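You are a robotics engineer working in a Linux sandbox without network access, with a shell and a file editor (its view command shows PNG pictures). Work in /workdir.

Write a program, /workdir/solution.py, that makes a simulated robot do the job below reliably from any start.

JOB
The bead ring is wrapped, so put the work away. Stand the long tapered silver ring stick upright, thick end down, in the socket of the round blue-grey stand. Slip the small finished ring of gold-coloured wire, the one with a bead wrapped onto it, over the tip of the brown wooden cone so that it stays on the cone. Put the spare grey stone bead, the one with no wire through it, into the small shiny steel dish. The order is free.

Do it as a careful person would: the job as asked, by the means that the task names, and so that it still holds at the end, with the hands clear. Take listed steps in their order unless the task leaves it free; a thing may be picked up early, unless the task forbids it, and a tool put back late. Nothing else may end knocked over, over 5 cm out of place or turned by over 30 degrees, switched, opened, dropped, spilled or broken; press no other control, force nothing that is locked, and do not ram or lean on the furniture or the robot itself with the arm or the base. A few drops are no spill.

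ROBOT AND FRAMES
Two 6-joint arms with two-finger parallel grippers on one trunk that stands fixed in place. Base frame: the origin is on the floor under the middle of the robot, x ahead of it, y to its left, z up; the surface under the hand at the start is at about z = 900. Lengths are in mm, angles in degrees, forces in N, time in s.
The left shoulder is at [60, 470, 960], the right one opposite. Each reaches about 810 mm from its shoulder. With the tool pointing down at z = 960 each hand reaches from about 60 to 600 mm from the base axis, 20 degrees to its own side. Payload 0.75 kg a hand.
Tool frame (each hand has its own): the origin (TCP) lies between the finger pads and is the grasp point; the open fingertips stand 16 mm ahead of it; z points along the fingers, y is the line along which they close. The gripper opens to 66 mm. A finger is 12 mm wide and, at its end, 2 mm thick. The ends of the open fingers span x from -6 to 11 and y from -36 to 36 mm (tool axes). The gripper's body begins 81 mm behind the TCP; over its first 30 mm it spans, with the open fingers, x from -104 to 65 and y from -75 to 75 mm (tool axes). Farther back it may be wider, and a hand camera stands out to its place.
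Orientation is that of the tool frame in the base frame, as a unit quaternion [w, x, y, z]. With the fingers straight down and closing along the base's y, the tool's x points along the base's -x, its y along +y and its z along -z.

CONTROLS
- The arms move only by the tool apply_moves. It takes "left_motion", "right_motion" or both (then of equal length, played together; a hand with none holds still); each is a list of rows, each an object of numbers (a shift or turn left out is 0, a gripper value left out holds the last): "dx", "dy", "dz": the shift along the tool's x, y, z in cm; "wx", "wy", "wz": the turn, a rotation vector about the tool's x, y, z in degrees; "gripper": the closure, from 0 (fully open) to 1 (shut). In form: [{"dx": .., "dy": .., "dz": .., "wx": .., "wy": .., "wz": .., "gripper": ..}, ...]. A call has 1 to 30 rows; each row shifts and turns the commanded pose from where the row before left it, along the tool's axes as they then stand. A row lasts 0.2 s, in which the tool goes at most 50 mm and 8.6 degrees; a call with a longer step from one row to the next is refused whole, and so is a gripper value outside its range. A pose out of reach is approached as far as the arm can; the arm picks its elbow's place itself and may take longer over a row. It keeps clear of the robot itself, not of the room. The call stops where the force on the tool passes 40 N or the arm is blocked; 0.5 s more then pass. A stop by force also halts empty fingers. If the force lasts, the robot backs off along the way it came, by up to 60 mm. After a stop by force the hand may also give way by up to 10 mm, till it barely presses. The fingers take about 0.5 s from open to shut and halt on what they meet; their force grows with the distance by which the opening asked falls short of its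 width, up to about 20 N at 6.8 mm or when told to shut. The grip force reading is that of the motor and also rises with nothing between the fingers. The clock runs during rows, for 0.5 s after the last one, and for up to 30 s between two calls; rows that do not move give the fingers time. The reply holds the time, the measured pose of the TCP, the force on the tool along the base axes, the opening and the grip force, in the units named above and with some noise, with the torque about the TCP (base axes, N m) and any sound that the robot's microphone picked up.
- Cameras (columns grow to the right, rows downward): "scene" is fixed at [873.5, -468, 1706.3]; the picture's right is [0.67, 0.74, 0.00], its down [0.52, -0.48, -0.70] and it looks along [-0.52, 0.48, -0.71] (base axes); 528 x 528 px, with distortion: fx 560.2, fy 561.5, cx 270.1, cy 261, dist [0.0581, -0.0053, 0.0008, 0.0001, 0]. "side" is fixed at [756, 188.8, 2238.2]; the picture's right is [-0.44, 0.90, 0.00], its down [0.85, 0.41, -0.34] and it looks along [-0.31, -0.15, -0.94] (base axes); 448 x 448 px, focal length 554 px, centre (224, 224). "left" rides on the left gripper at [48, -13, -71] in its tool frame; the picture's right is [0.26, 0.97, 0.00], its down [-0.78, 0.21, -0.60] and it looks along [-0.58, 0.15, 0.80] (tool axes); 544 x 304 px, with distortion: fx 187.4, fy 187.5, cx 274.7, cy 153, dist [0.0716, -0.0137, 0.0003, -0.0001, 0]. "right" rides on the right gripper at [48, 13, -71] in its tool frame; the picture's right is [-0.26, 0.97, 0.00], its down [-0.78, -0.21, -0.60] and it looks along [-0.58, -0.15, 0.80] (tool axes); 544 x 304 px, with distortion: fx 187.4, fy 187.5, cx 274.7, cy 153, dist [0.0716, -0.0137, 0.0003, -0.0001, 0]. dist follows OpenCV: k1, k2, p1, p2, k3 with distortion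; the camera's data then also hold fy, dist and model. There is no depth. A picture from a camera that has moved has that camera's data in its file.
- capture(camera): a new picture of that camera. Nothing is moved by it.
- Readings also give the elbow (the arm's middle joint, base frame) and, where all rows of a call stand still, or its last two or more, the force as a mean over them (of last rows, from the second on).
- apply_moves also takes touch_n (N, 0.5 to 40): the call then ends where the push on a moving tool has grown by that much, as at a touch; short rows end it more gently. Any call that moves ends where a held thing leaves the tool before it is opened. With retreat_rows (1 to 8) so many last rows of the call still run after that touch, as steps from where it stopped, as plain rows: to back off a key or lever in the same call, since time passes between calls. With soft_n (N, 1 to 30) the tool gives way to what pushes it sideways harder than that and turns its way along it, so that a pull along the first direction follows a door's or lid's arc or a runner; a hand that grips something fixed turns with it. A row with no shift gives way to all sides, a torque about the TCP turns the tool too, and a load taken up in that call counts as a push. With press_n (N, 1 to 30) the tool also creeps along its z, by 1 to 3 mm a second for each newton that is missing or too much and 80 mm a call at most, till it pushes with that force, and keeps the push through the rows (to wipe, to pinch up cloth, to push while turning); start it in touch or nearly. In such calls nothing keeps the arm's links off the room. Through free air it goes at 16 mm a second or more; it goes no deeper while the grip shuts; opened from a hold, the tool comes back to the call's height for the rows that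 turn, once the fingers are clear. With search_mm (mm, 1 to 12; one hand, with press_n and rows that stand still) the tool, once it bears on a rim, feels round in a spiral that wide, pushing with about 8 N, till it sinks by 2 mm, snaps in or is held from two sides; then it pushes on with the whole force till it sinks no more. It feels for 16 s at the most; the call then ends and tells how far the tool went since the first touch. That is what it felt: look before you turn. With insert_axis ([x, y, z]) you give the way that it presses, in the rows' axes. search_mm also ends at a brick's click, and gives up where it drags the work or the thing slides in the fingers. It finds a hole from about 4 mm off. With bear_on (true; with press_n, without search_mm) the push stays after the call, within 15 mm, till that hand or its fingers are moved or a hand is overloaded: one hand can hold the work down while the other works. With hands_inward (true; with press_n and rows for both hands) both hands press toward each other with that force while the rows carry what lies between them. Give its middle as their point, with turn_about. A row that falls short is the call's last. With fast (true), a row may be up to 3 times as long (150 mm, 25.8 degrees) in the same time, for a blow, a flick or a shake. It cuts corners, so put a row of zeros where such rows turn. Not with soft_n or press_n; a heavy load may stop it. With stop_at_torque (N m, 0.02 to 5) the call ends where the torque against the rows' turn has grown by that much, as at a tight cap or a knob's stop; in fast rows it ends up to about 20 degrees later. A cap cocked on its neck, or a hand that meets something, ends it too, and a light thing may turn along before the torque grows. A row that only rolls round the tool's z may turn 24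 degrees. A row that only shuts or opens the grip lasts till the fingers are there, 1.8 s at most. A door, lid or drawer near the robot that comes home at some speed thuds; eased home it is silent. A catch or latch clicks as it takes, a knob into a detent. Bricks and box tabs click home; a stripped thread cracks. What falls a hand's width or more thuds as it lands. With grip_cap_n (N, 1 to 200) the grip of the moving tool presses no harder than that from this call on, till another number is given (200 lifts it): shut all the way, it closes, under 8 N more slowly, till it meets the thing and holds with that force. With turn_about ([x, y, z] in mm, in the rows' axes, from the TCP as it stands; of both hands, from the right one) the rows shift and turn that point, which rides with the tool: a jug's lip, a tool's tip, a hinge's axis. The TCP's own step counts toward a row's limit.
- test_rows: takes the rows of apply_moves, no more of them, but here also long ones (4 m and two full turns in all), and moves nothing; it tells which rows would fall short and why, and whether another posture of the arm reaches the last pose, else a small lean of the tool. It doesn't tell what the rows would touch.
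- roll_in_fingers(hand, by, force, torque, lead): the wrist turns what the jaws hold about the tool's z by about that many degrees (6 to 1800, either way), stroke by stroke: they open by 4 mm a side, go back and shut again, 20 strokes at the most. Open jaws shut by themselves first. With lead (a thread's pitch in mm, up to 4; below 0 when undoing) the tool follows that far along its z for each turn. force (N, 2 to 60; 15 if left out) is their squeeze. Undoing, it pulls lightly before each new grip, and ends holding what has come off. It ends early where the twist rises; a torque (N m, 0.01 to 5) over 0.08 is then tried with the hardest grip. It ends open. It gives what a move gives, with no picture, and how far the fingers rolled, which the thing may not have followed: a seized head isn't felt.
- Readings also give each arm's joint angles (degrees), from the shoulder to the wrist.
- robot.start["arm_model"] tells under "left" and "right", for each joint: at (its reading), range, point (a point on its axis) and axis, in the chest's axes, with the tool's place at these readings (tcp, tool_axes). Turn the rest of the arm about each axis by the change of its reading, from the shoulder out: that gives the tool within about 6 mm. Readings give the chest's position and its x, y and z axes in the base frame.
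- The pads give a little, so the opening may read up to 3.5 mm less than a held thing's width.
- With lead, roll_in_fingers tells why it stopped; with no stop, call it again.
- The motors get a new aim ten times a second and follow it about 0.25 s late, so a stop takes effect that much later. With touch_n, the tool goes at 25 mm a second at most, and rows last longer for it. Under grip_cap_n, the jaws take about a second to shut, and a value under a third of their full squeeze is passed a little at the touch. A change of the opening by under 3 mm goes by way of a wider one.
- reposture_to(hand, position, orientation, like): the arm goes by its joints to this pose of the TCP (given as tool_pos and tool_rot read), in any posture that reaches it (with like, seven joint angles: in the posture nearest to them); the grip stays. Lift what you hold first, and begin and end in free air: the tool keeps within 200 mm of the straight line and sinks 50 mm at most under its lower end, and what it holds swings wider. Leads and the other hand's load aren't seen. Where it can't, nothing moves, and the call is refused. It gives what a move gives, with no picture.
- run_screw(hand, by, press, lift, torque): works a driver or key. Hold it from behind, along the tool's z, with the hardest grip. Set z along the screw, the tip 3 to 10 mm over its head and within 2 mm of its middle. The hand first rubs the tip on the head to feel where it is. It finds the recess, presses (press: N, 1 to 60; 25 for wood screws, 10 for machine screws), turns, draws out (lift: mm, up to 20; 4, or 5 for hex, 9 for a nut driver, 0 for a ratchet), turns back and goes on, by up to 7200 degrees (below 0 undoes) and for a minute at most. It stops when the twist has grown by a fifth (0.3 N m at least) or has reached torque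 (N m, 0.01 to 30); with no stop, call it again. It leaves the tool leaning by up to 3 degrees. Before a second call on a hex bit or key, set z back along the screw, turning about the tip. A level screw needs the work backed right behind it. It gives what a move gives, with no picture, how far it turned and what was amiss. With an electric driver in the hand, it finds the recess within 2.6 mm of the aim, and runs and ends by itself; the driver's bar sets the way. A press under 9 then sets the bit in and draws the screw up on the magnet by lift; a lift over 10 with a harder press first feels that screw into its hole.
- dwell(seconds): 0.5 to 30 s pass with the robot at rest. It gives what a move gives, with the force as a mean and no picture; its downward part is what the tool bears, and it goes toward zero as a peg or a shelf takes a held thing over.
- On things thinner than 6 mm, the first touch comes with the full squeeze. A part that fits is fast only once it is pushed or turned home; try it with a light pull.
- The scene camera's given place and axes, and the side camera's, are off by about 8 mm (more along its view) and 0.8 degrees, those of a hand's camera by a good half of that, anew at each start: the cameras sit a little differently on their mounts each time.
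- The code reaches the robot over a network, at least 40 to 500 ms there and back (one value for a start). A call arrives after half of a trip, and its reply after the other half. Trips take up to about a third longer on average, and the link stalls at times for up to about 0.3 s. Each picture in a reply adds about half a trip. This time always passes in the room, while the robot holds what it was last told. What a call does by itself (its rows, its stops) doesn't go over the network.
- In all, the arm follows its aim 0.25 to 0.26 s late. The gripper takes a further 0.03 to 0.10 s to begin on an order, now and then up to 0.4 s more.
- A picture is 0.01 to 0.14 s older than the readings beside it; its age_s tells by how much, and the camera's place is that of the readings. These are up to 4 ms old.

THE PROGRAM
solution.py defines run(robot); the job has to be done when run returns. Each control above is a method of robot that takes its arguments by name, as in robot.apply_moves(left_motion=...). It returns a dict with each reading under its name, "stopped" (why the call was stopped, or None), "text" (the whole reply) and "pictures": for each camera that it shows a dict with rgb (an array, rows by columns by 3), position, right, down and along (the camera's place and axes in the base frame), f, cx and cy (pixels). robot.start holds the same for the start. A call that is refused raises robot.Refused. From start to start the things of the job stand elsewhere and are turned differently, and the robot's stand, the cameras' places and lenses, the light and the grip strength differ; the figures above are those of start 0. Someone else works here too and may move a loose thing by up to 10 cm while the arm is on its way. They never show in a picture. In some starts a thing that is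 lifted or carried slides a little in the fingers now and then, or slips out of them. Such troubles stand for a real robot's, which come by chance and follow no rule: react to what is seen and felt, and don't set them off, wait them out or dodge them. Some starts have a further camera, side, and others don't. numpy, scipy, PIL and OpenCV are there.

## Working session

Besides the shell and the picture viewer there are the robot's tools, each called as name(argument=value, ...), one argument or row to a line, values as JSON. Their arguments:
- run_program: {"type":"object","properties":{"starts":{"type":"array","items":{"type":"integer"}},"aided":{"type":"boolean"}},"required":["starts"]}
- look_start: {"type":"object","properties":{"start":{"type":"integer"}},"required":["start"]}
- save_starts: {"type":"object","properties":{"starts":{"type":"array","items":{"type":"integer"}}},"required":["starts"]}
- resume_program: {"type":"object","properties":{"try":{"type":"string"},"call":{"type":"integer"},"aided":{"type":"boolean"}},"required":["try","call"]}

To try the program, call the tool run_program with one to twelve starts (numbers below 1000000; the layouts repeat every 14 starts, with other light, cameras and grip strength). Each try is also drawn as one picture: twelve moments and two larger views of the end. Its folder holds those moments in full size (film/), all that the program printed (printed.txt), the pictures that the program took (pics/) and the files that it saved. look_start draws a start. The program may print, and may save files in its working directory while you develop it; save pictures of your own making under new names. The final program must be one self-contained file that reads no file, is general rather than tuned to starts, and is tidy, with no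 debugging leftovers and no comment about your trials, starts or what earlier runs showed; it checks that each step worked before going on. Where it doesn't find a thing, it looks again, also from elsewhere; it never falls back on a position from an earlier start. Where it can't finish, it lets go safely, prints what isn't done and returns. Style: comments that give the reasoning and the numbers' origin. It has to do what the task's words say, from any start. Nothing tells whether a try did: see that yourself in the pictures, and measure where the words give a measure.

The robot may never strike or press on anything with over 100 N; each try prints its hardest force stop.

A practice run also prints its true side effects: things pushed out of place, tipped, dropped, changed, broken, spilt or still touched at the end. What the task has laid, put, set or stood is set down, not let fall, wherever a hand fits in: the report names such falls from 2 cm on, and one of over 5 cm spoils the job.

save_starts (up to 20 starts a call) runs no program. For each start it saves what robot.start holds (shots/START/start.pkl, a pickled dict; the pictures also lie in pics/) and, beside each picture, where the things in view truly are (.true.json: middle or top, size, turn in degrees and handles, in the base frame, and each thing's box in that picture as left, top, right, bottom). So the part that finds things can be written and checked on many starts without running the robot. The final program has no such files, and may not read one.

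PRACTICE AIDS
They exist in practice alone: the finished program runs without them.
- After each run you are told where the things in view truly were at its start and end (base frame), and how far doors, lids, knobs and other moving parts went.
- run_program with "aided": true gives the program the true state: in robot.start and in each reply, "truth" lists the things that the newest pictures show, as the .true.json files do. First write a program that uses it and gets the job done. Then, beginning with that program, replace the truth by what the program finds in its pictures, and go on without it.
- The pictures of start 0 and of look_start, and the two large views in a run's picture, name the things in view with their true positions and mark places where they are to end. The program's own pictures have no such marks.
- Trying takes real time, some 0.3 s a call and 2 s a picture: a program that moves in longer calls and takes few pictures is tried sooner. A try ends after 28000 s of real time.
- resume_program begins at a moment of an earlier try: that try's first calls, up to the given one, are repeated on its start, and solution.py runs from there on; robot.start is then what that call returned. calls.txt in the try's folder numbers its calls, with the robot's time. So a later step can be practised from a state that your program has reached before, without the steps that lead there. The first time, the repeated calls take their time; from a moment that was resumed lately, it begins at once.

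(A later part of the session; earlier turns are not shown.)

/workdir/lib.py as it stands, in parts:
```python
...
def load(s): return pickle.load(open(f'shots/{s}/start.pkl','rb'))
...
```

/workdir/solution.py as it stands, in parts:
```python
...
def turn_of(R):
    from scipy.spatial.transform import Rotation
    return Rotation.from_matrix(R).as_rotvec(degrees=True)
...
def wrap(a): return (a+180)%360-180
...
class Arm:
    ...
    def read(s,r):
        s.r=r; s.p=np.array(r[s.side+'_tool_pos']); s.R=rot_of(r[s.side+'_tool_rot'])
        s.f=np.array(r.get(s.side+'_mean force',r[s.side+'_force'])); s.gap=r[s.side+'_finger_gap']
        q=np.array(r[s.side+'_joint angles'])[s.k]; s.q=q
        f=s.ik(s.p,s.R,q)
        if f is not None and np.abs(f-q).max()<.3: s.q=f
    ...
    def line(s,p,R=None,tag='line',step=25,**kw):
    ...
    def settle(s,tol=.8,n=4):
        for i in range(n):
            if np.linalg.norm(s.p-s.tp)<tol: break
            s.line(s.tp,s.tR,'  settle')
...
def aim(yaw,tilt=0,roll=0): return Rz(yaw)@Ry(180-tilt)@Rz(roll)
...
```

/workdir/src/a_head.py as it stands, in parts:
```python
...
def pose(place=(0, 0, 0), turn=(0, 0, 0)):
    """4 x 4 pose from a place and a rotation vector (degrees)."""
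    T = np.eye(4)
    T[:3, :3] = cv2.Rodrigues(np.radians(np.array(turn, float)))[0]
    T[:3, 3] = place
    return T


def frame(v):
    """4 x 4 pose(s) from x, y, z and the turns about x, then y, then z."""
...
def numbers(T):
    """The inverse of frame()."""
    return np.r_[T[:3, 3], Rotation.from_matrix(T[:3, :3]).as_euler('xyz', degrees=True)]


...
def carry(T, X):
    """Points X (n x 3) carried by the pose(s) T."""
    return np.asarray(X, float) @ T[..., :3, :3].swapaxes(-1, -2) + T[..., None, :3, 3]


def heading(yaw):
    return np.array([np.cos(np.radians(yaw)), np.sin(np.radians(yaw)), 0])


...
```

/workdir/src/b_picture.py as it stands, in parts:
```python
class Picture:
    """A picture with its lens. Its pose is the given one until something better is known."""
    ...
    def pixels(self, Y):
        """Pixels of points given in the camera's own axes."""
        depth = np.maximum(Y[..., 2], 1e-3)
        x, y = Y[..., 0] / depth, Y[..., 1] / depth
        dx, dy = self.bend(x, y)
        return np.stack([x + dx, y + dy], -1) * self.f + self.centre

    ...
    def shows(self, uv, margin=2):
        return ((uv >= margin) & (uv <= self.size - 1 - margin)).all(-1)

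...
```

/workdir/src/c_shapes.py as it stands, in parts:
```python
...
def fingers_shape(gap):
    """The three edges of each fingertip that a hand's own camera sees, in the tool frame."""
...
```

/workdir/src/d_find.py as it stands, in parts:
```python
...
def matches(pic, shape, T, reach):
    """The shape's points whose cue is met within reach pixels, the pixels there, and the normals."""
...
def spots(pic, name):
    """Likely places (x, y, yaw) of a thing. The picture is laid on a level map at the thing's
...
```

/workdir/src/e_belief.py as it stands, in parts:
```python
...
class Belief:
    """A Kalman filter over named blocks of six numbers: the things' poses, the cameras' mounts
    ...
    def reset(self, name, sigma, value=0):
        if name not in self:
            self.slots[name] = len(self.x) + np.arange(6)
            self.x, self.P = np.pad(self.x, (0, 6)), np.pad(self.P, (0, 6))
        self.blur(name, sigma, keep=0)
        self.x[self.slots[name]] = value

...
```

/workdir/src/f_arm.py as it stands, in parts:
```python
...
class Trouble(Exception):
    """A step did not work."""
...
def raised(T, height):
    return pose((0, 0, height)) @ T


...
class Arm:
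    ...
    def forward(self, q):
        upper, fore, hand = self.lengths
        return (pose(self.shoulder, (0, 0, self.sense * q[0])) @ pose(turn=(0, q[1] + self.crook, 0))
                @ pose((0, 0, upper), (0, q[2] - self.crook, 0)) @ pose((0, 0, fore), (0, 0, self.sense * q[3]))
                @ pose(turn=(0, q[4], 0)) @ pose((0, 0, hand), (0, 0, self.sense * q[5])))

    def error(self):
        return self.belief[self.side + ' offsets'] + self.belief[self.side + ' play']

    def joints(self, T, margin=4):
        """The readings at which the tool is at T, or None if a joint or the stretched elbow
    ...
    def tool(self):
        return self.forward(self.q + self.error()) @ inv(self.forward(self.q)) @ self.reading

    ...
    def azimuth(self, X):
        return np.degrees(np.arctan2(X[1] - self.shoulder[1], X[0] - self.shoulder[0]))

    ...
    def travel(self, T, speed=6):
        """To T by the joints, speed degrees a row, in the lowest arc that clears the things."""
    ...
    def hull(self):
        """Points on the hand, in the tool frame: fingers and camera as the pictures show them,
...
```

```bash
cd /workdir; cat > src/g_bench.py <<'E'


# ---------------------------------------------------------------- the bench and what is on it

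SHAPES = dict(stand=stand_shape, cone=cone_shape, dish=dish_shape,
              bead=bead_shape, ring=ring_shape, stick=lying_stick_shape)
RESTS = dict(bead=(3, 0), ring=(5.5, -10), stick=(12.5, 1.4))  # height and pitch of a lying thing
POSTS = dict(stand=((45, 12), (22, 60)), cone=((27, 8), (12, 78)), dish=((42, 29),))  # radius, height
SPINE = np.outer(np.linspace(0, 290, 16), [1, 0, 0])  # points along the stick


def matched(pic, name, spot):
    """The pose and score of a thing that rests on the bench near a likely spot."""
    height, pitch = RESTS.get(name, (0, 0))
    spread = dict(bead=(3, 3, 0, 0, 0, 90), ring=(4, 4, 0, 0, 0, 180), stick=(20, 20, 0, 0, 0, 4))
    return search(pic, SHAPES[name], inv(pic.pose), (*spot[:2], TABLE + height, 0, pitch, spot[2]),
                  spread.get(name, (14, 14, 6, 0, 0, 0)))


def candidates(pic, name, within=np.inf):
    """Poses and scores, best first, of what looks like the thing no farther than within mm."""
    found = [matched(pic, name, spot) for spot in spots(pic, name)
             if norm(pic.pose[:3, 3] - (*spot[:2], TABLE)) < within]
    if name == 'dish':  # the stand's foot makes a grey circle of the same size
        found = [(v, score) for v, score in found if matched(pic, 'stand', v)[1] < 0.6]
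    return sorted((f for f in found if f[1] > 0.55), key=lambda f: -f[1])


class Bench:
    def __init__(self, robot):
        self.robot, self.belief = robot, Belief()
        self.holder = {}        # thing: the arm that holds it; its pose then counts from the tool
        self.calibrated = set()
        self.arms = [Arm(self, side) for side in ('left', 'right')]

    def place(self, name):
        T = frame(self.belief[name])
        return self.holder[name].tool() @ T if name in self.holder else T

    def where(self, name):
        return self.place(name)[:3, 3]

    def other(self, arm):
        return self.arms[arm is self.arms[0]]

    def nearest(self, *places):
        return min(self.arms, key=lambda arm: max(map(arm.distance, places)))

    # -- seeing

    def loosen(self, name):
        """Forgets how sure a thing's pose was: it has been moved, or has slid in the fingers."""
        if name in self.holder:
            sigma = (4, 1.5, 2, 0, 6, 2) if name == 'stick' else (2, 1, 1.5, 3, 8, 8)
        else:
            sigma = (30, 30, 0.3, 0, 0, 20 * (name in RESTS))
        self.belief.reset(name, sigma, self.belief[name])

    def lay(self, name, v):
        """Notes that the thing rests on the bench near the pose v."""
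        height, pitch = RESTS.get(name, (0, 0))
        self.holder.pop(name, None)
        self.belief.reset(name, 0, (*v[:2], TABLE + height, 0, pitch, v[5]))
        self.loosen(name)

    def hold(self, name, arm):
        v = numbers(inv(arm.tool()) @ self.place(name))
        self.holder[name] = arm
        # The jaws centre it, and turn the stick into line with them.
        self.belief.reset(name, 0, (v[0], 0, *v[2:5], 180 if name == 'stick' else v[5]))
        self.loosen(name)

    def track(self, pic, arm, shape, place, name=None):
        """Looks for a shape where it is expected, and corrects the belief by it."""
        def seen():
            return inv(arm.camera()) @ place()
        v, score = search(pic, shape, seen(), np.zeros(6), np.minimum(self.belief.spread(seen), 25) + 1)
        T = seen() @ frame(v)
        if score < 0.45:
            return False
        if self.belief.fit(pic, shape, seen, T):
            return True
        if name is None:
            return False
        self.loosen(name)
        return self.belief.fit(pic, shape, seen, T)

    def spot(self, pic, arm, name):
        """Looks for a thing anywhere in a hand's picture where it would be large enough to tell."""
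        pic.pose = arm.camera()
        for v, score in candidates(pic, name, 320 if name in ('bead', 'ring') else 420):
            if score > 0.6 and not (name == 'bead' and matched(pic, 'ring', v)[1] > 0.7):
                self.lay(name, v)
                self.belief.fit(pic, SHAPES[name], lambda: inv(arm.camera()) @ self.place(name), inv(pic.pose) @ frame(v))
                return True
        return False

    def look(self, arm, *names):
        """Takes a picture with that hand's camera, corrects the belief by it, and returns it
        if it shows all the things named."""
        pic = Picture(self.robot.capture(camera=arm.side)['pictures'][arm.side])
        arm.reading = pic.pose @ inv(arm.mount)  # the arm may have crept since its last reply
        if arm not in self.calibrated and self.track(pic, arm, lambda eye: fingers_shape(arm.gap), arm.tool):
            self.calibrated.add(arm)
        missing = set(names)
        for name in dict.fromkeys((*POSTS, *names)):
            known, held = name in self.belief, name in self.holder
            if known and name not in names:
                middle = carry(inv(arm.camera()), [self.where(name)])
                if norm(middle) > 420 or not pic.shows(pic.pixels(middle))[0]:
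                    continue
            shape = raised_stick_shape if held and name == 'stick' else SHAPES[name]
            if (known and self.track(pic, arm, shape, lambda: self.place(name), name)
                    or not held and self.spot(pic, arm, name)):
                missing.discard(name)
        pic.pose = arm.camera()
        return None if missing else pic

    def hints(self, name, near):
        """Places at which to look for a thing, the likelier ones first."""
        def likely(pictures):
            # From afar the ring and the bead are just specks, which a hand has to tell apart.
            kind = 'bead' if name == 'ring' else name
            places = [v[:3] + 90 * (name == 'stick') * heading(v[5])
                      for camera in fixed for v, _ in candidates(Picture(pictures(camera)), kind)]
            return places if near is None else sorted(places, key=lambda X: norm(X - near))

        fixed = [camera for camera in ('scene', 'side') if camera in self.robot.start['pictures']]
        if name in self.belief:
            near = carry(self.place(name), [(90 * (name == 'stick'), 0, 0)])[0]
            yield near
        else:
            yield from likely(self.robot.start['pictures'].get)
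        for arm in self.arms:
            if arm not in self.holder.values():
                self.park(arm)
        yield from likely(lambda camera: self.robot.capture(camera=camera)['pictures'][camera])
        grid = [np.array((x, y, TABLE)) for y in range(-525, 526, 150) for x in (290, 420, 550)]
        yield from grid if near is None else sorted(grid, key=lambda X: norm(X - near))

    def inspect(self, name, arm=None, near=None):
        """Goes and looks at a thing from close by, with the given arm or else the nearer one."""
        tried = []
        for X in self.hints(name, near):
            if any(norm(X[:2] - Y) < 35 for Y in tried):
                continue
            tried.append(X[:2])
            eyes = arm or self.nearest(X)

            def view(tilt, turn):  # 130 mm up, the hand clears all that stands on the bench
                return (pose((*X[:2], TABLE)) @ aim(eyes.azimuth(X) + turn, tilt)
                        @ pose((0, 0, -130 / np.cos(np.radians(tilt)))))
            choice = self.choose(eyes, view, leans(50, (0, 30, -30)), (0,))
            if choice:
                self.park(self.other(eyes))
                if eyes not in self.holder.values():
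                    eyes.opening = 66
                eyes.travel(view(*choice))
                if self.look(eyes, name):
                    return
        raise Trouble(f'the {name} is nowhere to be seen')

    # -- keeping clear

    def room(self, arm, T, skip=None):
        """The least distance between the hand, with what it holds, at the poses T and the things;
        without skip, the thing that is being worked on, the bench counts too."""
        X = arm.hull()
        if self.holder.get('stick') is arm:
            X = np.vstack([X, *(carry(frame(self.belief['stick']), SPINE + side) for side in
                                ((0, 12, 0), (0, -12, 0), (0, 0, 12), (0, 0, -12)))])
        X = carry(T, X).reshape(-1, 3)
        posts = [(self.where(name), radius, TABLE + height) for name in POSTS
                 if name in self.belief and name != skip for radius, height in POSTS[name]]
        if 'stick' in self.belief and 'stick' not in (skip, *self.holder):
            posts += [(P, 14, P[2] + 13) for P in carry(self.place('stick'), SPINE)]
        return min([X[:, 2].min() - TABLE if skip is None else np.inf] +
                   [np.maximum(norm(X[:, :2] - P[:2], axis=1) - radius, X[:, 2] - top).min() for P, radius, top in posts])

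    def choose(self, arm, target, choices, heights, skip=None):
        """Of the choices (cost, arguments), the arguments of the cheapest target that the arm
        reaches at all these heights; each mm short of 15 mm of room costs 2. None if none will do."""
        best, lowest = None, np.inf
        for cost, arguments in sorted(choices):
            if cost >= lowest:
                break
            T = np.array([raised(target(*arguments), height) for height in heights])
            if all(arm.joints(one, 11) is not None for one in T):
                room = self.room(arm, T, skip)
                cost += 2 * max(15 - room, 0)
                if room > 0 and cost < lowest:
                    best, lowest = arguments, cost
        return best

    def park(self, arm):
        """Up and ahead of its own shoulder, an arm is out of the other's way and of the cameras' view."""
        T = pose(arm.shoulder + (240, 0, 190)) @ aim(0)
        if norm((arm.tool() - T)[:3, 3]) > 40:
            arm.travel(T, speed=8)

    def approach(self, arm, name, target, choices, height):
        """Brings the tool to that height over the best target, which depends on where the named
        thing is, till a look from there agrees. Returns that target, still as a function."""
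        self.park(self.other(arm))
        for _ in range(6):
            choice = self.choose(arm, target, choices, (0, height), name)
            if choice is None:
                raise Trouble(f'the {arm.side} arm cannot get at the {name}')
            before = target(*choice)
            arm.travel(raised(before, height))
            if not self.look(arm, name):
                self.inspect(name, arm)
                continue
            change = inv(before) @ target(*choice)
            if norm(change[:3, 3]) < 8 and norm(turn_of(change)) < 12:
                return lambda: target(*choice)
        raise Trouble(f'the {name} does not stay in one place')


def leans(most, turns, back=False):
    """Choices (cost, (tilt, turn)): upright and unturned is best."""
    return [(abs(tilt) / 5 + abs(turn) / 30, (tilt, turn))
            for tilt in range(-most if back else 0, most + 1, 5) for turn in turns]
E
cat > src/h_jobs.py <<'E'


# ---------------------------------------------------------------- the three jobs

WIDTHS = dict(bead=(7, 16), ring=(15, 24), stick=(17, 27))  # openings at which a thing is held
BALANCE = 105.0  # the stick's centre of mass, from its thick end


def holds(arm, name):
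    return WIDTHS[name][0] < arm.gap < WIDTHS[name][1]


def check_hold(arm, name):
    if not holds(arm, name):
        raise Trouble(f'the {name} is not in the fingers (opening {arm.gap} mm)')


def grasp(bench, arm, name, target, choices, opening, force=200):
    """Closes the fingers on a lying thing."""
    arm.opening = opening
    goal = bench.approach(arm, name, target, choices, 35)
    for _ in range(4):
        arm.line(raised(goal(), 14))
        arm.settle(raised(goal(), 14), 1.5)
        # The small things are held by the very tips, so the bench itself sets their height.
        arm.line(raised(goal(), 0 if name == 'stick' else -2.5), step=5, free=False)
        arm.follow([arm.q], free=False)
        bench.look(arm, name)
        off = (inv(arm.tool()) @ goal())[:3, 3]
        if abs(off[0]) < (5 if name == 'stick' else 2) and abs(off[1]) < 3.5:
            break
        if norm(off) > 15:
            raise Trouble(f'the {name} has moved')
        arm.line(raised(arm.tool(), 14))
    arm.grip(0, force)
    bench.hold(name, arm)
    check_hold(arm, name)


def lift(arm, name, height):
    arm.line(raised(arm.tool(), height), step=10)
    check_hold(arm, name)


def let_go(bench, arm, name, extra):
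    """Opens the fingers by so much more than the thing needs."""
    check_hold(arm, name)
    bench.lay(name, numbers(bench.place(name)))
    arm.grip(min(66, arm.gap + extra))


def fetch(bench, name, goal):
    """Finds a thing and returns the arm that reaches both it and its goal best."""
    bench.inspect(name, near=bench.where(goal))
    return bench.nearest(bench.where(name), bench.where(goal))


def take_bead(bench):
    arm = fetch(bench, 'bead', 'dish')

    def across(tilt, turn):
        x, y, _, _, _, yaw = bench.belief['bead']
        return pose((x, y, TABLE + 5 * abs(np.sin(np.radians(tilt))))) @ aim(yaw + turn, tilt) @ pose(-TIP)
    choices = [(cost, (tilt, turn + half)) for cost, (tilt, turn) in leans(30, (0, 25, -25), True) for half in (0, 180)]
    grasp(bench, arm, 'bead', across, choices, 32)
    lift(arm, 'bead', 25)


def put_bead(bench, arm):
    def inside(tilt, turn):
        X = bench.where('dish')
        return raised(pose(X), 8) @ aim(arm.azimuth(X) + turn, tilt) @ pose(-TIP)
    goal = bench.approach(arm, 'dish', inside, leans(30, range(-90, 91, 30)), 45)
    arm.line(goal(), step=8, free=False)
    let_go(bench, arm, 'bead', 14)
    arm.line(raised(goal(), 50))
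    arm.opening = 66
    arm.line(raised(goal(), 60))
    bench.look(arm, 'dish')


def take_ring(bench):
    arm = fetch(bench, 'ring', 'cone')

    def across(tilt, turn):
        x, y, _ = carry(bench.place('ring'), [(-LOOP, 0, 0)])[0]
        yaw = bench.belief['ring'][5] + 180 + turn
        return pose((x, y, TABLE + 5 * abs(np.sin(np.radians(tilt))))) @ aim(yaw, tilt) @ pose(-TIP)
    choices = [(cost + half / 30, (tilt, turn + half)) for cost, (tilt, turn) in leans(15, (0, 15, -15), True) for half in (0, 180)]
    grasp(bench, arm, 'ring', across, choices, 38, force=10)
    lift(arm, 'ring', 25)
    bench.look(arm, 'ring')


def put_ring(bench, arm):
    def around(tilt, turn):
        X, loop = bench.where('cone'), carry(frame(bench.belief['ring']), [(-LOOP, 0, 0)])[0]
        return raised(pose(X), 52) @ aim(arm.azimuth(X) + turn, tilt) @ pose(-loop)
    goal = bench.approach(arm, 'cone', around, leans(50, range(-90, 91, 30)), 50)
    arm.line(raised(goal(), 34))
    arm.settle(raised(goal(), 34), 1.2)
    bench.look(arm, 'cone')
    arm.settle(raised(goal(), 34), 1.2)
    arm.line(goal(), step=5, free=False)
    bench.look(arm)
    let_go(bench, arm, 'ring', 16)
    arm.line(raised(goal(), 45))
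    arm.opening = 66
    arm.line(raised(goal(), 50))
    bench.look(arm, 'cone')


def survey(bench):
    left, right = bench.arms
    bench.inspect('cone')
    bench.inspect('stand', left)
    bench.inspect('stand', right)
    bench.inspect('stick')
    bench.inspect('dish')


def run(robot):
    bench = Bench(robot)
    survey(bench)
    for name, take, put in (('bead', take_bead, put_bead), ('ring', take_ring, put_ring)):
        try:
            take(bench)
            put(bench, bench.holder[name])
        except Trouble as why:
            print('TROUBLE', why)
            for arm in bench.arms:
                arm.line(raised(arm.tool(), 30))
    for arm in bench.arms:
        bench.park(arm)
E
cat > dev/wrap.py <<'E'


# ================= development wrapper
import pickle, time as _time, traceback, os
np.set_printoptions(suppress=True, linewidth=220, precision=2)
LOG = []
class Spy:
    def __init__(s, robot):
        s._r = robot; s.start = robot.start; s.Refused = robot.Refused; LOG.append(('start', {}, robot.start)); s.t = 0
    def __getattr__(s, n):
        def f(**kw):
            r = getattr(s._r, n)(**kw); LOG.append((n, kw, r)); s.t = r.get('time', s.t)
            if r.get('stopped'): print('   !! stopped', r['stopped'])
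            for k in r:
                if 'sound' in k or 'hear' in k: print('   ~~', k, r[k])
            return r
        return f
_say = []
_search = search
def search(pic, shape, base, start, spread):
    v, sc = _search(pic, shape, base, start, spread)
    n = getattr(shape, '__name__', '?').replace('_shape', '').replace('<lambda>', 'fing')
    _say.append(f"{n}{'*' if np.any(start) else ''}:{sc:.2f}")
    return v, sc
_fit = Belief.fit
def fit(self, pic, shape, seen, T):
    T0 = seen(); x0 = self.x.copy(); P = self.P.copy()
    ok = _fit(self, pic, shape, seen, T)
    d = self.x - x0
    m = d @ np.linalg.pinv(P, 1e-10, hermitian=True) @ d if ok else -1
    X, uv, nn = matches(pic, shape, seen(), 1.5)
    rms = np.sqrt(np.mean(((pic.pixels(carry(seen(), X)) - uv) * nn).sum(-1) ** 2)) if len(X) else -1
    _say.append(f"[{'m%.0f' % m if ok else 'NO'} d{norm((seen() - T0)[:3, 3]):.1f} n{len(X)} r{rms:.2f}]")
    return ok
Belief.fit = fit
_look = Bench.look
def overlay(bench, arm, data, file, sc=2):
    pic = Picture(data); pic.pose = arm.camera()
    im = cv2.resize(np.ascontiguousarray(data['rgb'][..., ::-1]), None, fx=sc, fy=sc, interpolation=cv2.INTER_CUBIC)
    todo = [(raised_stick_shape if n == 'stick' and abs(bench.place(n)[2, 3] - 912.5) + abs(bench.place(n)[2, 0]) * 10 > 1 else SHAPES[n], bench.place(n)) for n in SHAPES if n in bench.belief]
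    todo.append((lambda e: fingers_shape(arm.gap), arm.tool()))
    for shape, T in todo:
        T = inv(pic.pose) @ T
        for X, t, cue in shape(inv(T)[:3, 3]):
            if len(X) == 0: continue
            for u in pic.pixels(carry(T, X)):
                if abs(u).max() < 2000:
                    a = ((u + .5) * sc - .5).round().astype(int)
                    im[max(a[1], 0):max(a[1] + 1, 0), max(a[0], 0):max(a[0] + 2, 0)] = (255, 0, 255)
    cv2.imwrite(file, im, [cv2.IMWRITE_JPEG_QUALITY, 92])
def look(self, arm, *names, **kw):
    _say.clear(); t0 = _time.process_time()
    r = _look(self, arm, *names, **kw)
    n = len(LOG) - 1
    print(f"  LOOK {n} {arm.side[0]} {names} {'ok' if r else 'MISS'} {_time.process_time() - t0:.1f}s", *_say)
    overlay(self, arm, LOG[-1][2]['pictures'][arm.side], f'o{n:03d}.jpg')
    return r
Bench.look = look
_follow = Arm.follow
def follow(self, path, **kw):
    import sys
    who = sys._getframe(1).f_code.co_name + '<' + sys._getframe(2).f_code.co_name
    q0 = self.q
    try: _follow(self, path, **kw)
    finally:
        r = LOG[-1][2]; goal = self.forward(path[-1] + self.error())
        if VERBOSE: print(f"{len(LOG) - 1:3d} {self.side[0]} t={self.bench.robot.t:.0f} {who:22s} to={goal[:3, 3].round(0)} err={(self.tool() - goal)[:3, 3].round(1)} res={(self.q - path[-1]).round(1)} sag={self.sag.round(1)} f={np.array(r.get(self.side + '_mean force', r.get(self.side + '_force', 0))).round(0)} gap={self.gap}")
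Arm.follow = follow
_grip = Arm.grip
def grip(self, *a, **kw):
    _grip(self, *a, **kw); print(f"{len(LOG) - 1:3d} {self.side[0]} GRIP {a} gap={self.gap} gf={LOG[-1][2][self.side + '_grip_force']} tip={carry(self.tool(), [TIP])[0].round(1)}")
Arm.grip = grip
_init = Bench.__init__
BENCH = []
def init(self, robot):
    _init(self, robot); BENCH.append(self)
Bench.__init__ = init
VERBOSE = True
_run = run
def run(robot):
    try: _run(Spy(robot))
    except Exception: print(traceback.format_exc())
    finally:
        if BENCH:
            b = BENCH[-1].belief
            for n, i in b.slots.items(): print(n, b[n], np.sqrt(np.abs(np.diag(b.P)[i])))
        print('CPU', _time.process_time())
        pickle.dump(LOG, open('log.pkl', 'wb'))
E
cat > build.sh <<'E'
#!/bin/bash
# build.sh dev|final
cd /workdir
cat src/[a-z]_*.py > solution.py
[ "$1" = final ] || cat dev/wrap.py >> solution.py
python3 -m py_compile solution.py && wc -l solution.py
E
chmod +x build.sh; ./build.sh dev
cat > t5.py <<'E'
# offline smoke test with a fake robot which follows commands exactly and returns start pictures
import pickle,numpy as np
exec(open('solution.py').read())
d=pickle.load(open('shots/1/start.pkl','rb'))
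class R:
    start=d; Refused=Exception
b=Bench(Spy(R()))
for a in b.arms:
    print(a.q, a.joints(a.tool()), (a.forward(a.q)-a.reading)[:3,3], a.mount.round(2), a.hull().shape)
for n in SHAPES:
    print(n, next(b.hints(n,None)))
E
python3 t5.py
```

```text
1072 solution.py
[ -0.1 -19.2  90.9   0.  108.8  -0.1] [ -0.12 -19.24  90.94  -0.   108.76  -0.12] [ 0.07 -0.08  0.02] [[  0.26  -0.78  -0.58  47.67]
 [  0.97   0.21   0.15 -13.1 ]
 [ -0.    -0.6    0.8  -71.42]
 [  0.     0.     0.     1.  ]] (214, 3)
[ 23.3  -8.3  81.4  -0.1 107.4  23.2] [ 23.26  -8.33  81.37  -0.08 107.37  23.24] [-0.11  0.11 -0.3 ] [[ -0.26  -0.77  -0.58  47.33]
 [  0.97  -0.2   -0.15  12.52]
 [  0.    -0.6    0.8  -70.87]
 [  0.     0.     0.     1.  ]] (214, 3)
stand [375.16 -80.35 898.88]
cone [451.36  14.57 899.68]
dish [ 488.46 -379.91  904.58]
bead [ 302.15 -418.18  903.  ]
ring [ 302.15 -418.18  903.  ]
stick [ 603.38 -218.92  912.5 ]
```

run_program(
  starts=[1,4],
  aided=true,
)

```text
start 1: the program ran to its end; ended at 140 s after 52 calls; force stops 0; side effects: stone bead is still touched; picture: runs/008_start1/film.png
truly, at the start (base frame, mm): stone bead middle [285.0, -406.0, 903.0], turned -43.0 degrees; weighing dish middle [469.0, -376.0, 915.0], turned -32.0 degrees; wrapped bead ring middle [369.0, 69.0, 904.0], turned -59.0 degrees; ring cone middle [436.0, 23.0, 939.0], turned -106.0 degrees; ring stick middle [645.0, -211.0, 910.0], turned -90.0 degrees; ring stick stand socket top [360.0, -70.0, 912.0], turned -90.0 degrees; ring stick stand middle [360.0, -70.0, 930.0], turned -90.0 degrees; rawhide mallet middle [563.0, 541.0, 919.0], turned 86.0 degrees; steel bench block middle [630.0, 350.0, 909.0], turned -82.0 degrees
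truly, at the end (base frame, mm): stone bead middle [293.0, -476.0, 1178.0], turned 1.0 degrees; weighing dish middle [469.0, -376.0, 915.0], turned -32.0 degrees; wrapped bead ring middle [433.0, 25.0, 944.0], turned 137.0 degrees; ring cone middle [436.0, 23.0, 939.0], turned -107.0 degrees; ring stick middle [645.0, -211.0, 910.0], turned -90.0 degrees; ring stick stand socket top [360.0, -70.0, 912.0], turned -90.0 degrees; rawhide mallet middle [563.0, 541.0, 919.0], turned 86.0 degrees; steel bench block middle [630.0, 350.0, 909.0], turned -82.0 degrees
truly, parts that move: chain-nose pliers handle turns from 34 (shut) to 0 (open) degrees: 34 at the start, 34 to 34 on the way, 34 at the end; measuring drawer slides from 0 (shut) to 340 (open) mm: 0 at the start, 0 to 0 on the way, 0 at the end; wire nippers handle turns from 20 (shut) to 0 (open) degrees: 20 at the start, 20 to 20 on the way, 20 at the end
120 line<settle            to=[ 436.   23. 1002.] err=[-0.3 -0.1 -1.5] res=[ 0.   0.   0.2 -0.1 -0.2  0.1] sag=[-0.  -1.7  0.2  0.6 -0.2 -0.1] f=[ 16. -21.   7.] gap=19.5
  LOOK 44 l ('cone',) ok 0.5s stand:0.88 [m0 d0.3 n69 r0.21] cone:0.65 [m0 d0.2 n55 r0.32]
 45 l t=123 line<settle            to=[ 436.   23. 1002.] err=[ 0.2 -0.1 -2.4] res=[-0.   0.   0.4  0.1 -0.3 -0.5] sag=[-0.  -1.7 -0.   0.5 -0.   0.3] f=[ 16. -21.   8.] gap=19.5
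 46 l t=125 line<settle            to=[ 436.   23. 1002.] err=[ 0.6  0.2 -0.3] res=[-0.  -0.   0.  -0.1  0.   0.3] sag=[ 0.  -1.7 -0.   0.6 -0.   0.1] f=[ 12. -14.   5.] gap=19.5
 47 l t=128 line<put_ring          to=[436.  23. 968.] err=[-1.   0.9 -0.3] res=[ 0.1 -0.2  0.4 -0.2  0.   0.2] sag=[ 0.  -1.7 -0.   0.6 -0.   0.1] f=[-3.  5. -5.] gap=19.5
  LOOK 48 l () ok 0.8s stand:0.42 stand*:0.44 stand*:0.26 stand*:0.08 cone:0.77 [m0 d0.1 n70 r0.22]
 49 l GRIP (35.5,) gap=36.0 gf=0.2 tip=[435.7  22.6 951.5]
TROUBLE the left arm cannot go straight there
 50 l t=133 line<run               to=[435.  24. 999.] err=[-1.8  0.2  4.2] res=[ 0.1 -0.3 -0.2  0.2  0.5  0. ] sag=[-0.  -1.6  0.1  0.5 -0.3  0.1] f=[-7.  8. -6.] gap=36.0
 51 r t=135 line<run               to=[ 296. -469. 1181.] err=[-0.7 -1.7 -1.4] res=[-0.6  0.1  0.3  0.2  0.1 -0.7] sag=[ 0.3 -0.1 -0.4 -0.3  0.2  0.3] f=[-2.  1. -6.] gap=4.5
 52 l t=140 travel<park            to=[ 300.  470. 1150.] err=[-4.2 -1.7  5.7] res=[-0.1 -1.6  0.2  0.6 -0.4 -0.3] sag=[ 0.  -1.  -0.   0.2 -0.   0.3] f=[-1. -1. -0.] gap=36.0
left mount [ 0.14  1.8   3.7  -0.24 -0.11  0.23] [0.55 0.45 0.22 0.29 0.3  0.13]
left offsets [-0.26 -0.17  0.13  1.65 -1.07 -1.2 ] [0.22 0.26 0.45 0.34 0.41 0.56]
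left play [-0.  0.  0.  0. -0. -0.] [0.12 0.2  0.2  0.35 0.35 0.45]
right mount [-0.39 -5.35  3.86  0.08  0.03 -0.1 ] [0.6  0.5  0.22 0.33 0.33 0.13]
right offsets [-0.69 -0.87  0.96  2.61 -1.37  2.24] [0.27 0.3  0.37 0.43 0.46 0.62]
right play [-0.  0.  0.  0. -0.  0.] [0.12 0.2  0.2  0.35 0.35 0.45]
stand [361.28 -71.81 899.98  -0.    -0.     0.  ] [1.92 1.39 0.24 0.   0.   0.  ]
cone [437.76  21.1  900.1   -0.    -0.     0.  ] [1.75 1.55 0.24 0.   0.   0.  ]
stick [ 502.41 -205.61  912.47    0.      1.4     0.28] [2.96 3.   0.3  0.   0.   0.66]
dish [ 465.31 -372.42  899.86   -0.      0.      0.  ] [2.27 2.25 0.29 0.   0.   0.  ]
bead [  5.19   0.    10.45 179.66  -0.05 178.91] [2.  1.  1.5 3.  8.  8. ]
ring [427.34  30.82 905.5    0.   -10.   139.04] [30.  30.   0.3  0.   0.  20. ]
CPU 24.451694964

start 4: the program ran to its end; ended at 194 s after 72 calls; force stops 0; side effects: none; picture: runs/008_start4/film.png
truly, at the start (base frame, mm): stone bead middle [428.0, -210.0, 903.0], turned 122.0 degrees; weighing dish middle [300.0, -263.0, 915.0], turned -173.0 degrees; wrapped bead ring middle [369.0, 254.0, 904.0], turned -116.0 degrees; ring cone middle [438.0, 187.0, 939.0], turned 106.0 degrees; ring stick middle [645.0, -111.0, 910.0], turned -90.0 degrees; ring stick stand socket top [360.0, 30.0, 912.0], turned -90.0 degrees; ring stick stand middle [360.0, 30.0, 930.0], turned -90.0 degrees
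truly, at the end (base frame, mm): stone bead middle [302.0, -262.0, 907.0], turned -137.0 degrees; weighing dish middle [300.0, -263.0, 915.0], turned -173.0 degrees; wrapped bead ring middle [435.0, 189.0, 942.0], turned 147.0 degrees; ring cone middle [438.0, 187.0, 939.0], turned 106.0 degrees; ring stick middle [645.0, -111.0, 910.0], turned -90.0 degrees; ring stick stand socket top [360.0, 30.0, 912.0], turned -90.0 degrees; wire tail middle [414.0, 172.0, 937.0], turned 146.0 degrees; steel bench block middle [630.0, 450.0, 909.0], turned -82.0 degrees; rawhide mallet middle [563.0, 641.0, 919.0], turned 86.0 degrees
truly, parts that move: rings drawer slides from 0 (shut) to 340 (open) mm: 0 at the start, 0 to 0 on the way, 0 at the end; wire nippers handle turns from 20 (shut) to 0 (open) degrees: 20 at the start, 20 to 20 on the way, 20 at the end; chain-nose pliers handle turns from 34 (shut) to 0 (open) degrees: 34 at the start, 34 to 34 on the way, 34 at the end; measuring drawer slides from 0 (shut) to 340 (open) mm: 0 at the start, 0 to 0 on the way, 0 at the end
 -0.1  0.2  0.2] sag=[ 0.2 -0.1 -0.2 -0.5 -0.1  0.3] f=[ 2. -1.  2.] gap=19.7
  LOOK 63 l ('cone',) ok 0.4s stand:0.58 [m1 d2.0 n39 r0.23] cone:0.56 [m3 d1.1 n47 r0.35]
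 64 l t=177 line<put_ring          to=[ 440.  186. 1000.] err=[-0.2  0.7 -0.6] res=[-0.  -0.2  0.3 -0.2 -0.1  0.2] sag=[ 0.2  0.  -0.3 -0.4  0.   0.1] f=[-10.   8.  -6.] gap=19.7
  LOOK 65 l ('cone',) ok 1.0s stand:0.43 stand*:0.37 stand*:0.26 stand*:0.21 stand*:0.21 stand*:0.21 cone:0.58 [m1 d0.7 n55 r0.36]
 66 l t=181 line<settle            to=[ 440.  186. 1000.] err=[-0.2 -0.2 -0.3] res=[ 0.1  0.   0.1 -0.2 -0.1 -0. ] sag=[ 0.1 -0.  -0.4 -0.3  0.1  0.2] f=[-4.  3.  0.] gap=19.7
 67 l t=184 line<put_ring          to=[440. 186. 966.] err=[ 0.4 -0.5  0. ] res=[ 0.   0.2 -0.2  0.   0.2  0.4] sag=[ 0.1 -0.  -0.4 -0.3  0.1  0.2] f=[-8.  5. -4.] gap=19.7
  LOOK 68 l () ok 0.3s cone:0.57 [m0 d0.4 n50 r0.26]
 69 l GRIP (35.7,) gap=35.6 gf=0.0 tip=[438.1 187.  949.6]
TROUBLE the left arm cannot go straight there
 70 l t=188 line<run               to=[440. 185. 996.] err=[ 0.7 -0.8 -4.7] res=[ 0.   0.6 -0.   0.  -0.2 -0.1] sag=[ 0.1 -0.4 -0.4 -0.3  0.2  0.2] f=[ 9. -7.  2.] gap=35.6
 71 r t=190 line<run               to=[ 299. -473. 1179.] err=[-0.8 -2.6  0.6] res=[-0.8 -0.1 -0.   0.2  0.1 -0.2] sag=[ 1.   0.2 -0.7 -1.   0.1  0.9] f=[ 3. -0.  4.] gap=65.7
 72 l t=194 travel<park            to=[ 300.  470. 1150.] err=[-0.7  2.4  0.9] res=[-1.2 -0.1 -0.   0.7  0.1 -1.2] sag=[ 0.7 -0.3 -0.4 -0.7  0.1  0.8] f=[ 8. -2.  8.] gap=35.6
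left mount [-0.15  4.37  0.01  0.13  0.17  0.15] [0.57 0.5  0.24 0.31 0.3  0.14]
left offsets [-0.59 -0.01 -0.2   0.16  1.02  7.98] [0.25 0.31 0.44 0.32 0.4  0.47]
left play [-0.  0. -0.  0. -0. -0.] [0.12 0.2  0.2  0.35 0.35 0.45]
right mount [-1.78  1.82 -6.93 -0.3  -0.11 -0.1 ] [0.67 0.58 0.27 0.33 0.33 0.15]
right offsets [ 0.65  0.14 -0.16 -0.93  0.1   0.39] [0.29 0.3  0.39 0.43 0.47 0.73]
right play [ 0. -0. -0. -0.  0. -0.] [0.12 0.2  0.2  0.35 0.35 0.45]
stand [358.94  30.82 900.24   0.     0.     0.  ] [2.18 1.42 0.26 0.   0.   0.  ]
cone [438.06 188.47 899.84  -0.    -0.     0.  ] [1.86 1.73 0.26 0.   0.   0.  ]
dish [ 300.22 -262.64  899.92   -0.      0.      0.  ] [2.37 1.99 0.29 0.   0.   0.  ]
stick [ 504.28 -105.36  912.49    0.      1.4   359.1 ] [4.84 3.66 0.3  0.   0.   0.77]
bead [ 299.88 -261.57  903.      0.      0.     34.89] [30.  30.   0.3  0.   0.  20. ]
ring [427.05 195.88 905.5    0.   -10.   143.92] [30.  30.   0.3  0.   0.  20. ]
CPU 46.42038545
```

```bash
cd /workdir; head -62 runs/008_start1/printed.txt | cut -c1-260; ls runs/008_start1
```

```text
  1 r t=3 travel<park            to=[ 300. -470. 1150.] err=[ 0.1 -0.2 -0.7] res=[-0.2 -0.   0.2  0.2 -0.2 -0.2] sag=[ 0.1  0.  -0.1 -0.1  0.1  0.1] f=[ 1. -0. -1.] gap=66.0
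  2 l t=9 travel<inspect         to=[ 429.   41. 1030.] err=[ 0.6  0.5 -8.4] res=[ 0.1  0.9 -0.1 -0.5  0.4  0. ] sag=[-0.  -0.5  0.   0.3 -0.2 -0. ] f=[-15.  18. -11.] gap=66.1
  LOOK 3 l ('cone',) ok 1.0s fing:0.91 [m2 d4.3 n59 r0.50] stand*:0.61 stand*:0.24 [m1 d5.4 n56 r0.27] cone*:0.81 [m0 d0.3 n69 r0.26] dish*:0.42 dish*:0.08 stand*:0.65 stand*:0.19
  4 l t=13 travel<inspect         to=[ 348.  -44. 1030.] err=[ -0.1  -0.4 -10.7] res=[ 0.2  0.7  0.6 -0.5 -0.2 -0.1] sag=[-0.2 -1.  -0.3  0.6 -0.1  0.1] f=[ 12. -21.   8.] gap=66.1
  LOOK 5 l ('stand',) ok 0.9s stand:0.88 [m1 d4.0 n91 r0.20] cone:0.88 [m0 d0.3 n76 r0.18] dish*:0.67 dish*:0.11 dish*:0.09 stand*:0.91 stand*:0.22 stand*:0.23
  6 l t=20 travel<park            to=[ 300.  470. 1150.] err=[-2.9 -1.4  5.1] res=[-0.1 -1.  -0.3  0.6  0.1  0.4] sag=[-0.1 -0.4 -0.1  0.2 -0.1 -0.2] f=[-1. -1. -1.] gap=66.1
  7 r t=24 travel<inspect         to=[ 361.  -73. 1030.] err=[ 1.1  0.8 -5.3] res=[ 0.3  0.9 -0.4 -0.8  0.3  0.3] sag=[-0.1 -0.5  0.1  0.4 -0.1 -0.1] f=[ -7. -12.  -6.] gap=66.0
  LOOK 8 r ('stand',) ok 1.4s fing:0.93 [m4 d6.7 n59 r0.46] stand:0.65 [m1 d9.2 n73 r0.26] cone:0.83 [m2 d5.9 n81 r0.28] dish*:0.78 dish*:0.05 dish*:0.06 stand*:0.68 stand*:0.14 stand*:0.21
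  9 r t=32 travel<inspect         to=[ 572. -233. 1030.] err=[-0.1  1.2 -0.5] res=[ 0.1  0.3 -0.5  0.1  0.3 -0. ] sag=[-0.1 -0.7  0.4  0.3 -0.3 -0. ] f=[-5. -3. -4.] gap=66.0
  LOOK 10 r ('stick',) ok 1.3s dish*:0.07 stand*:0.28 lying_stick*:0.78 lying_stick*:0.44 lying_stick*:0.23 [m1 d2.6 n59 r0.61]
 11 r t=39 travel<inspect         to=[ 488. -380. 1029.] err=[-0.5 -1.1 -3.6] res=[-0.2  0.2  0.4  0.1 -0.2 -0.1] sag=[ 0.  -0.8  0.2  0.2 -0.1  0. ] f=[ 4. -0. -1.] gap=66.0
  LOOK 12 r ('dish',) ok 1.1s dish*:0.86 dish*:0.09 dish*:0.11 dish*:0.10 dish*:0.07 stand*:0.32 stand*:0.20 stand*:0.24 stand*:0.25 stand*:0.12 [m1 d2.1 n64 r0.27]
 13 r t=46 travel<inspect         to=[ 302. -418. 1031.] err=[-1.   0.7  1.4] res=[-0.  -0.7  0.4  0.2 -0.4 -0.1] sag=[ 0.  -0.4 -0.   0.1  0.1  0.1] f=[6. 3. 4.] gap=66.0
  LOOK 14 r ('bead',) ok 1.0s dish:0.79 [m3 d3.0 n70 r0.43] bead*:0.74 bead*:0.09 bead*:0.00 ring*:0.39 [m1 d1.4 n47 r0.53]
 15 r t=51 travel<approach        to=[ 288. -404.  953.] err=[-0.2  0.5  1. ] res=[-0.1 -0.3  0.1  0.2  0.   0.2] sag=[ 0.1 -0.2 -0.1 -0.1  0.1  0. ] f=[ 4.  3. -0.] gap=32.1
  LOOK 16 r ('bead',) ok 1.7s dish:0.02 dish*:0.00 dish*:0.12 dish*:0.11 dish*:0.04 dish*:0.05 dish*:0.00 stand*:0.00 stand*:0.21 stand*:0.18 stand*:0.04 stand*:0.17 stand*:0.00 bead:0.72 [m10 d3.3 n48 r0.55]
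 17 r t=56 line<grasp             to=[ 287. -404.  931.] err=[ 0.5  0.5 -0.8] res=[ 0.2  0.1  0.1 -0.1 -0.4 -0.1] sag=[-0.  -0.3 -0.2 -0.   0.3  0. ] f=[ 2.  1. -4.] gap=32.1
 18 r t=58 line<grasp             to=[ 287. -404.  914.] err=[ 0.6 -0.4  0.6] res=[-0.1 -0.1 -0.   0.  -0.  -0.2] sag=[-0.  -0.3 -0.2 -0.   0.3  0. ] f=[3. 1. 1.] gap=32.1
 19 r t=60 grasp<take_bead        to=[ 287. -404.  915.] err=[ 0.3 -0.1  0.2] res=[-0.1  0.   0.   0.   0.  -0.1] sag=[-0.  -0.3 -0.2 -0.   0.3  0. ] f=[ 2.  2. -1.] gap=32.1
  LOOK 20 r ('bead',) ok 1.5s dish:0.00 dish*:0.04 dish*:0.06 dish*:0.05 dish*:0.04 dish*:0.10 stand*:0.13 stand*:0.18 stand*:0.19 stand*:0.13 stand*:0.17 bead:0.52 [m4 d2.0 n44 r0.37]
 21 r GRIP (0, 200) gap=4.5 gf=31.6 tip=[ 286.  -402.2  897.1]
TROUBLE the bead is not in the fingers (opening 4.5 mm)
 22 l t=66 line<run               to=[ 297.  470. 1185.] err=[-0.   0.6 -0.8] res=[-0.4 -0.1  0.2  0.4 -0.1 -0.3] sag=[ 0.1 -0.3 -0.3  0.  -0.   0. ] f=[-3. -1. -8.] gap=66.1
 23 r t=68 line<run               to=[ 288. -405.  944.] err=[ 0.4 -0.3  0.8] res=[-0.2  0.  -0.1  0.1  0.1  0. ] sag=[ 0.1 -0.3 -0.1 -0.1  0.2  0. ] f=[-2.  0. -4.] gap=4.5
 24 r t=73 travel<park            to=[ 298. -470. 1151.] err=[-1.5  1.3  0.3] res=[ 0.3 -0.4  0.2  0.  -0.1  0.3] sag=[-0.1 -0.  -0.2 -0.1  0.3 -0.1] f=[3. 0. 2.] gap=4.5
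 25 l t=79 travel<inspect         to=[ 392.   52. 1030.] err=[ 1.6  1.6 -0.3] res=[-0.   0.1 -0.3 -0.6  0.3 -0.1] sag=[ 0.1 -0.4 -0.1  0.3 -0.2  0.1] f=[-11.  15.  -5.] gap=66.1
  LOOK 26 l ('ring',) ok 1.5s stand:0.37 stand*:0.37 stand*:0.22 stand*:0.16 stand*:0.24 stand*:0.22 cone:0.85 [m0 d1.0 n70 r0.23] ring*:0.88 ring*:0.18 ring*:0.24 ring*:0.28 [m1 d1.0 n54 r0.37]
 28 l t=89 travel<approach        to=[368.  76. 952.] err=[ 1.  -0.4 -7.4] res=[ 0.1  1.  -0.2 -0.3 -0.1  0.1] sag=[ 0.  -1.   0.   0.5 -0.1  0.1] f=[ 10. -12.   3.] gap=37.8
  LOOK 29 l ('ring',) ok 0.3s ring:0.74 [m1 d1.9 n48 r0.47]
 30 l t=92 line<grasp             to=[367.  76. 931.] err=[-0.   0.1  0.5] res=[ 0.  -0.2  0.1 -0.1 -0.1  0.1] sag=[ 0.  -0.9 -0.   0.6 -0.1 -0. ] f=[-0.  0. -1.] gap=37.8
 31 l t=94 line<grasp             to=[367.  76. 914.] err=[ 0.3 -0.6  3.8] res=[-0.  -0.2 -0.4  0.1  0.4 -0.1] sag=[ 0.  -0.9 -0.   0.6 -0.1 -0. ] f=[-11.  15.  -3.] gap=37.8
 32 l t=96 grasp<take_ring        to=[368.  75. 918.] err=[ 0.7 -0.6  0.9] res=[ 0.   0.  -0.3 -0.2  0.1  0. ] sag=[ 0.  -0.9 -0.   0.6 -0.1 -0. ] f=[-9. 12. -4.] gap=37.8
  LOOK 33 l ('ring',) ok 0.3s ring:0.56 [m3 d2.0 n36 r0.51]
 34 l GRIP (0, 10) gap=19.5 gf=8.1 tip=[370.7  69.2 902.8]
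 35 l t=102 line<lift              to=[369.  75. 944.] err=[-0.1 -0.8 -4.8] res=[ 0.1  0.7 -0.2 -0.1 -0.   0.4] sag=[-0.  -1.3  0.1  0.6 -0.1 -0.3] f=[ 11. -13.   2.] gap=19.5
  LOOK 36 l ('ring',) ok 0.4s ring:0.76 [m2 d1.3 n45 r0.47]
 38 l t=111 travel<approach        to=[ 435.   22. 1018.] err=[-1.7  1.3  3. ] res=[ 0.1 -0.4  0.1  0.1  0.4 -0.6] sag=[-0.1 -1.1  0.   0.6 -0.3  0.1] f=[-6.  7. -4.] gap=19.5
  LOOK 39 l ('cone',) ok 0.4s stand:0.81 [m0 d0.4 n62 r0.32] cone:0.65 [m1 d0.6 n51 r0.33]
 40 l t=114 line<put_ring          to=[ 436.   23. 1002.] err=[ 0.8 -1.1 -1.9] res=[ 0.   0.3 -0.3 -0.1 -0.1  0.3] sag=[-0.1 -1.3  0.2  0.6 -0.3 -0.1] f=[ 14. -18.   8.] gap=19.5
 41 l t=116 line<settle            to=[ 436.   23. 1002.] err=[-0.4 -0.3 -1.6] res=[ 0.   0.4 -0.5  0.1  0.4 -0.3] sag=[-0.1 -1.5  0.5  0.6 -0.5  0. ] f=[-11.  13. -10.] gap=19.5
 42 l t=118 line<settle            to=[ 436.   23. 1002.] err=[ 1.4  0.1 -4. ] res=[-0.2  0.3  0.2  0.  -0.4  0. ] sag=[-0.  -1.7  0.4  0.5 -0.3  0. ] f=[ 7. -9.  0.] gap=19.5
 43 l t=120 line<settle            to=[ 436.   23. 1002.] err=[-0.3 -0.1 -1.5] res=[ 0.   0.   0.2 -0.1 -0.2  0.1] sag=[-0.  -1.7  0.2  0.6 -0.2 -0.1] f=[ 16. -21.   7.] gap=19.5
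  LOOK 44 l ('cone',) ok 0.5s stand:0.88 [m0 d0.3 n69 r0.21] cone:0.65 [m0 d0.2 n55 r0.32]
 45 l t=123 line<settle            to=[ 436.   23. 1002.] err=[ 0.2 -0.1 -2.4] res=[-0.   0.   0.4  0.1 -0.3 -0.5] sag=[-0.  -1.7 -0.   0.5 -0.   0.3] f=[ 16. -21.   8.] gap=19.5
 46 l t=125 line<settle            to=[ 436.   23. 1002.] err=[ 0.6  0.2 -0.3] res=[-0.  -0.   0.  -0.1  0.   0.3] sag=[ 0.  -1.7 -0.   0.6 -0.   0.1] f=[ 12. -14.   5.] gap=19.5
 47 l t=128 line<put_ring          to=[436.  23. 968.] err=[-1.   0.9 -0.3] res=[ 0.1 -0.2  0.4 -0.2  0.   0.2] sag=[ 0.  -1.7 -0.   0.6 -0.   0.1] f=[-3.  5. -5.] gap=19.5
  LOOK 48 l () ok 0.8s stand:0.42 stand*:0.44 stand*:0.26 stand*:0.08 cone:0.77 [m0 d0.1 n70 r0.22]
 49 l GRIP (35.5,) gap=36.0 gf=0.2 tip=[435.7  22.6 951.5]
TROUBLE the left arm cannot go straight there
 50 l t=133 line<run               to=[435.  24. 999.] err=[-1.8  0.2  4.2] res=[ 0.1 -0.3 -0.2  0.2  0.5  0. ] sag=[-0.  -1.6  0.1  0.5 -0.3  0.1] f=[-7.  8. -6.] gap=36.0
 51 r t=135 line<run               to=[ 296. -469. 1181.] err=[-0.7 -1.7 -1.4] res=[-0.6  0.1  0.3  0.2  0.1 -0.7] sag=[ 0.3 -0.1 -0.4 -0.3  0.2  0.3] f=[-2.  1. -6.] gap=4.5
 52 l t=140 travel<park            to=[ 300.  470. 1150.] err=[-4.2 -1.7  5.7] res=[-0.1 -1.6  0.2  0.6 -0.4 -0.3] sag=[ 0.  -1.  -0.   0.2 -0.   0.3] f=[-1. -1. -0.] gap=36.0
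left mount [ 0.14  1.8   3.7  -0.24 -0.11  0.23] [0.55 0.45 0.22 0.29 0.3  0.13]
left offsets [-0.26 -0.17  0.13  1.65 -1.07 -1.2 ] [0.22 0.26 0.45 0.34 0.41 0.56]
left play [-0.  0.  0.  0. -0. -0.] [0.12 0.2  0.2  0.35 0.35 0.45]
right mount [-0.39 -5.35  3.86  0.08  0.03 -0.1 ] [0.6  0.5  0.22 0.33 0.33 0.13]
right offsets [-0.69 -0.87  0.96  2.61 -1.37  2.24] [0.27 0.3  0.37 0.43 0.46 0.62]
right play [-0.  0.  0.  0. -0.  0.] [0.12 0.2  0.2  0.35 0.35 0.45]
stand [361.28 -71.81 899.98  -0.    -0.     0.  ] [1.92 1.39 0.24 0.   0.   0.  ]
cone [437.76  21.1  900.1   -0.    -0.     0.  ] [1.75 1.55 0.24 0.   0.   0.  ]
stick [ 502.41 -205.61  912.47    0.      1.4     0.28] [2.96 3.   0.3  0.   0.   0.66]
dish [ 465.31 -372.42  899.86   -0.      0.      0.  ] [2.27 2.25 0.29 0.   0.   0.  ]
calls.txt
film
film.png
log.pkl
o003.jpg
o005.jpg
o008.jpg
o010.jpg
o012.jpg
o014.jpg
o016.jpg
o020.jpg
o026.jpg
o029.jpg
o033.jpg
o036.jpg
o039.jpg
o044.jpg
o048.jpg
pics
printed.txt
solution.py
```

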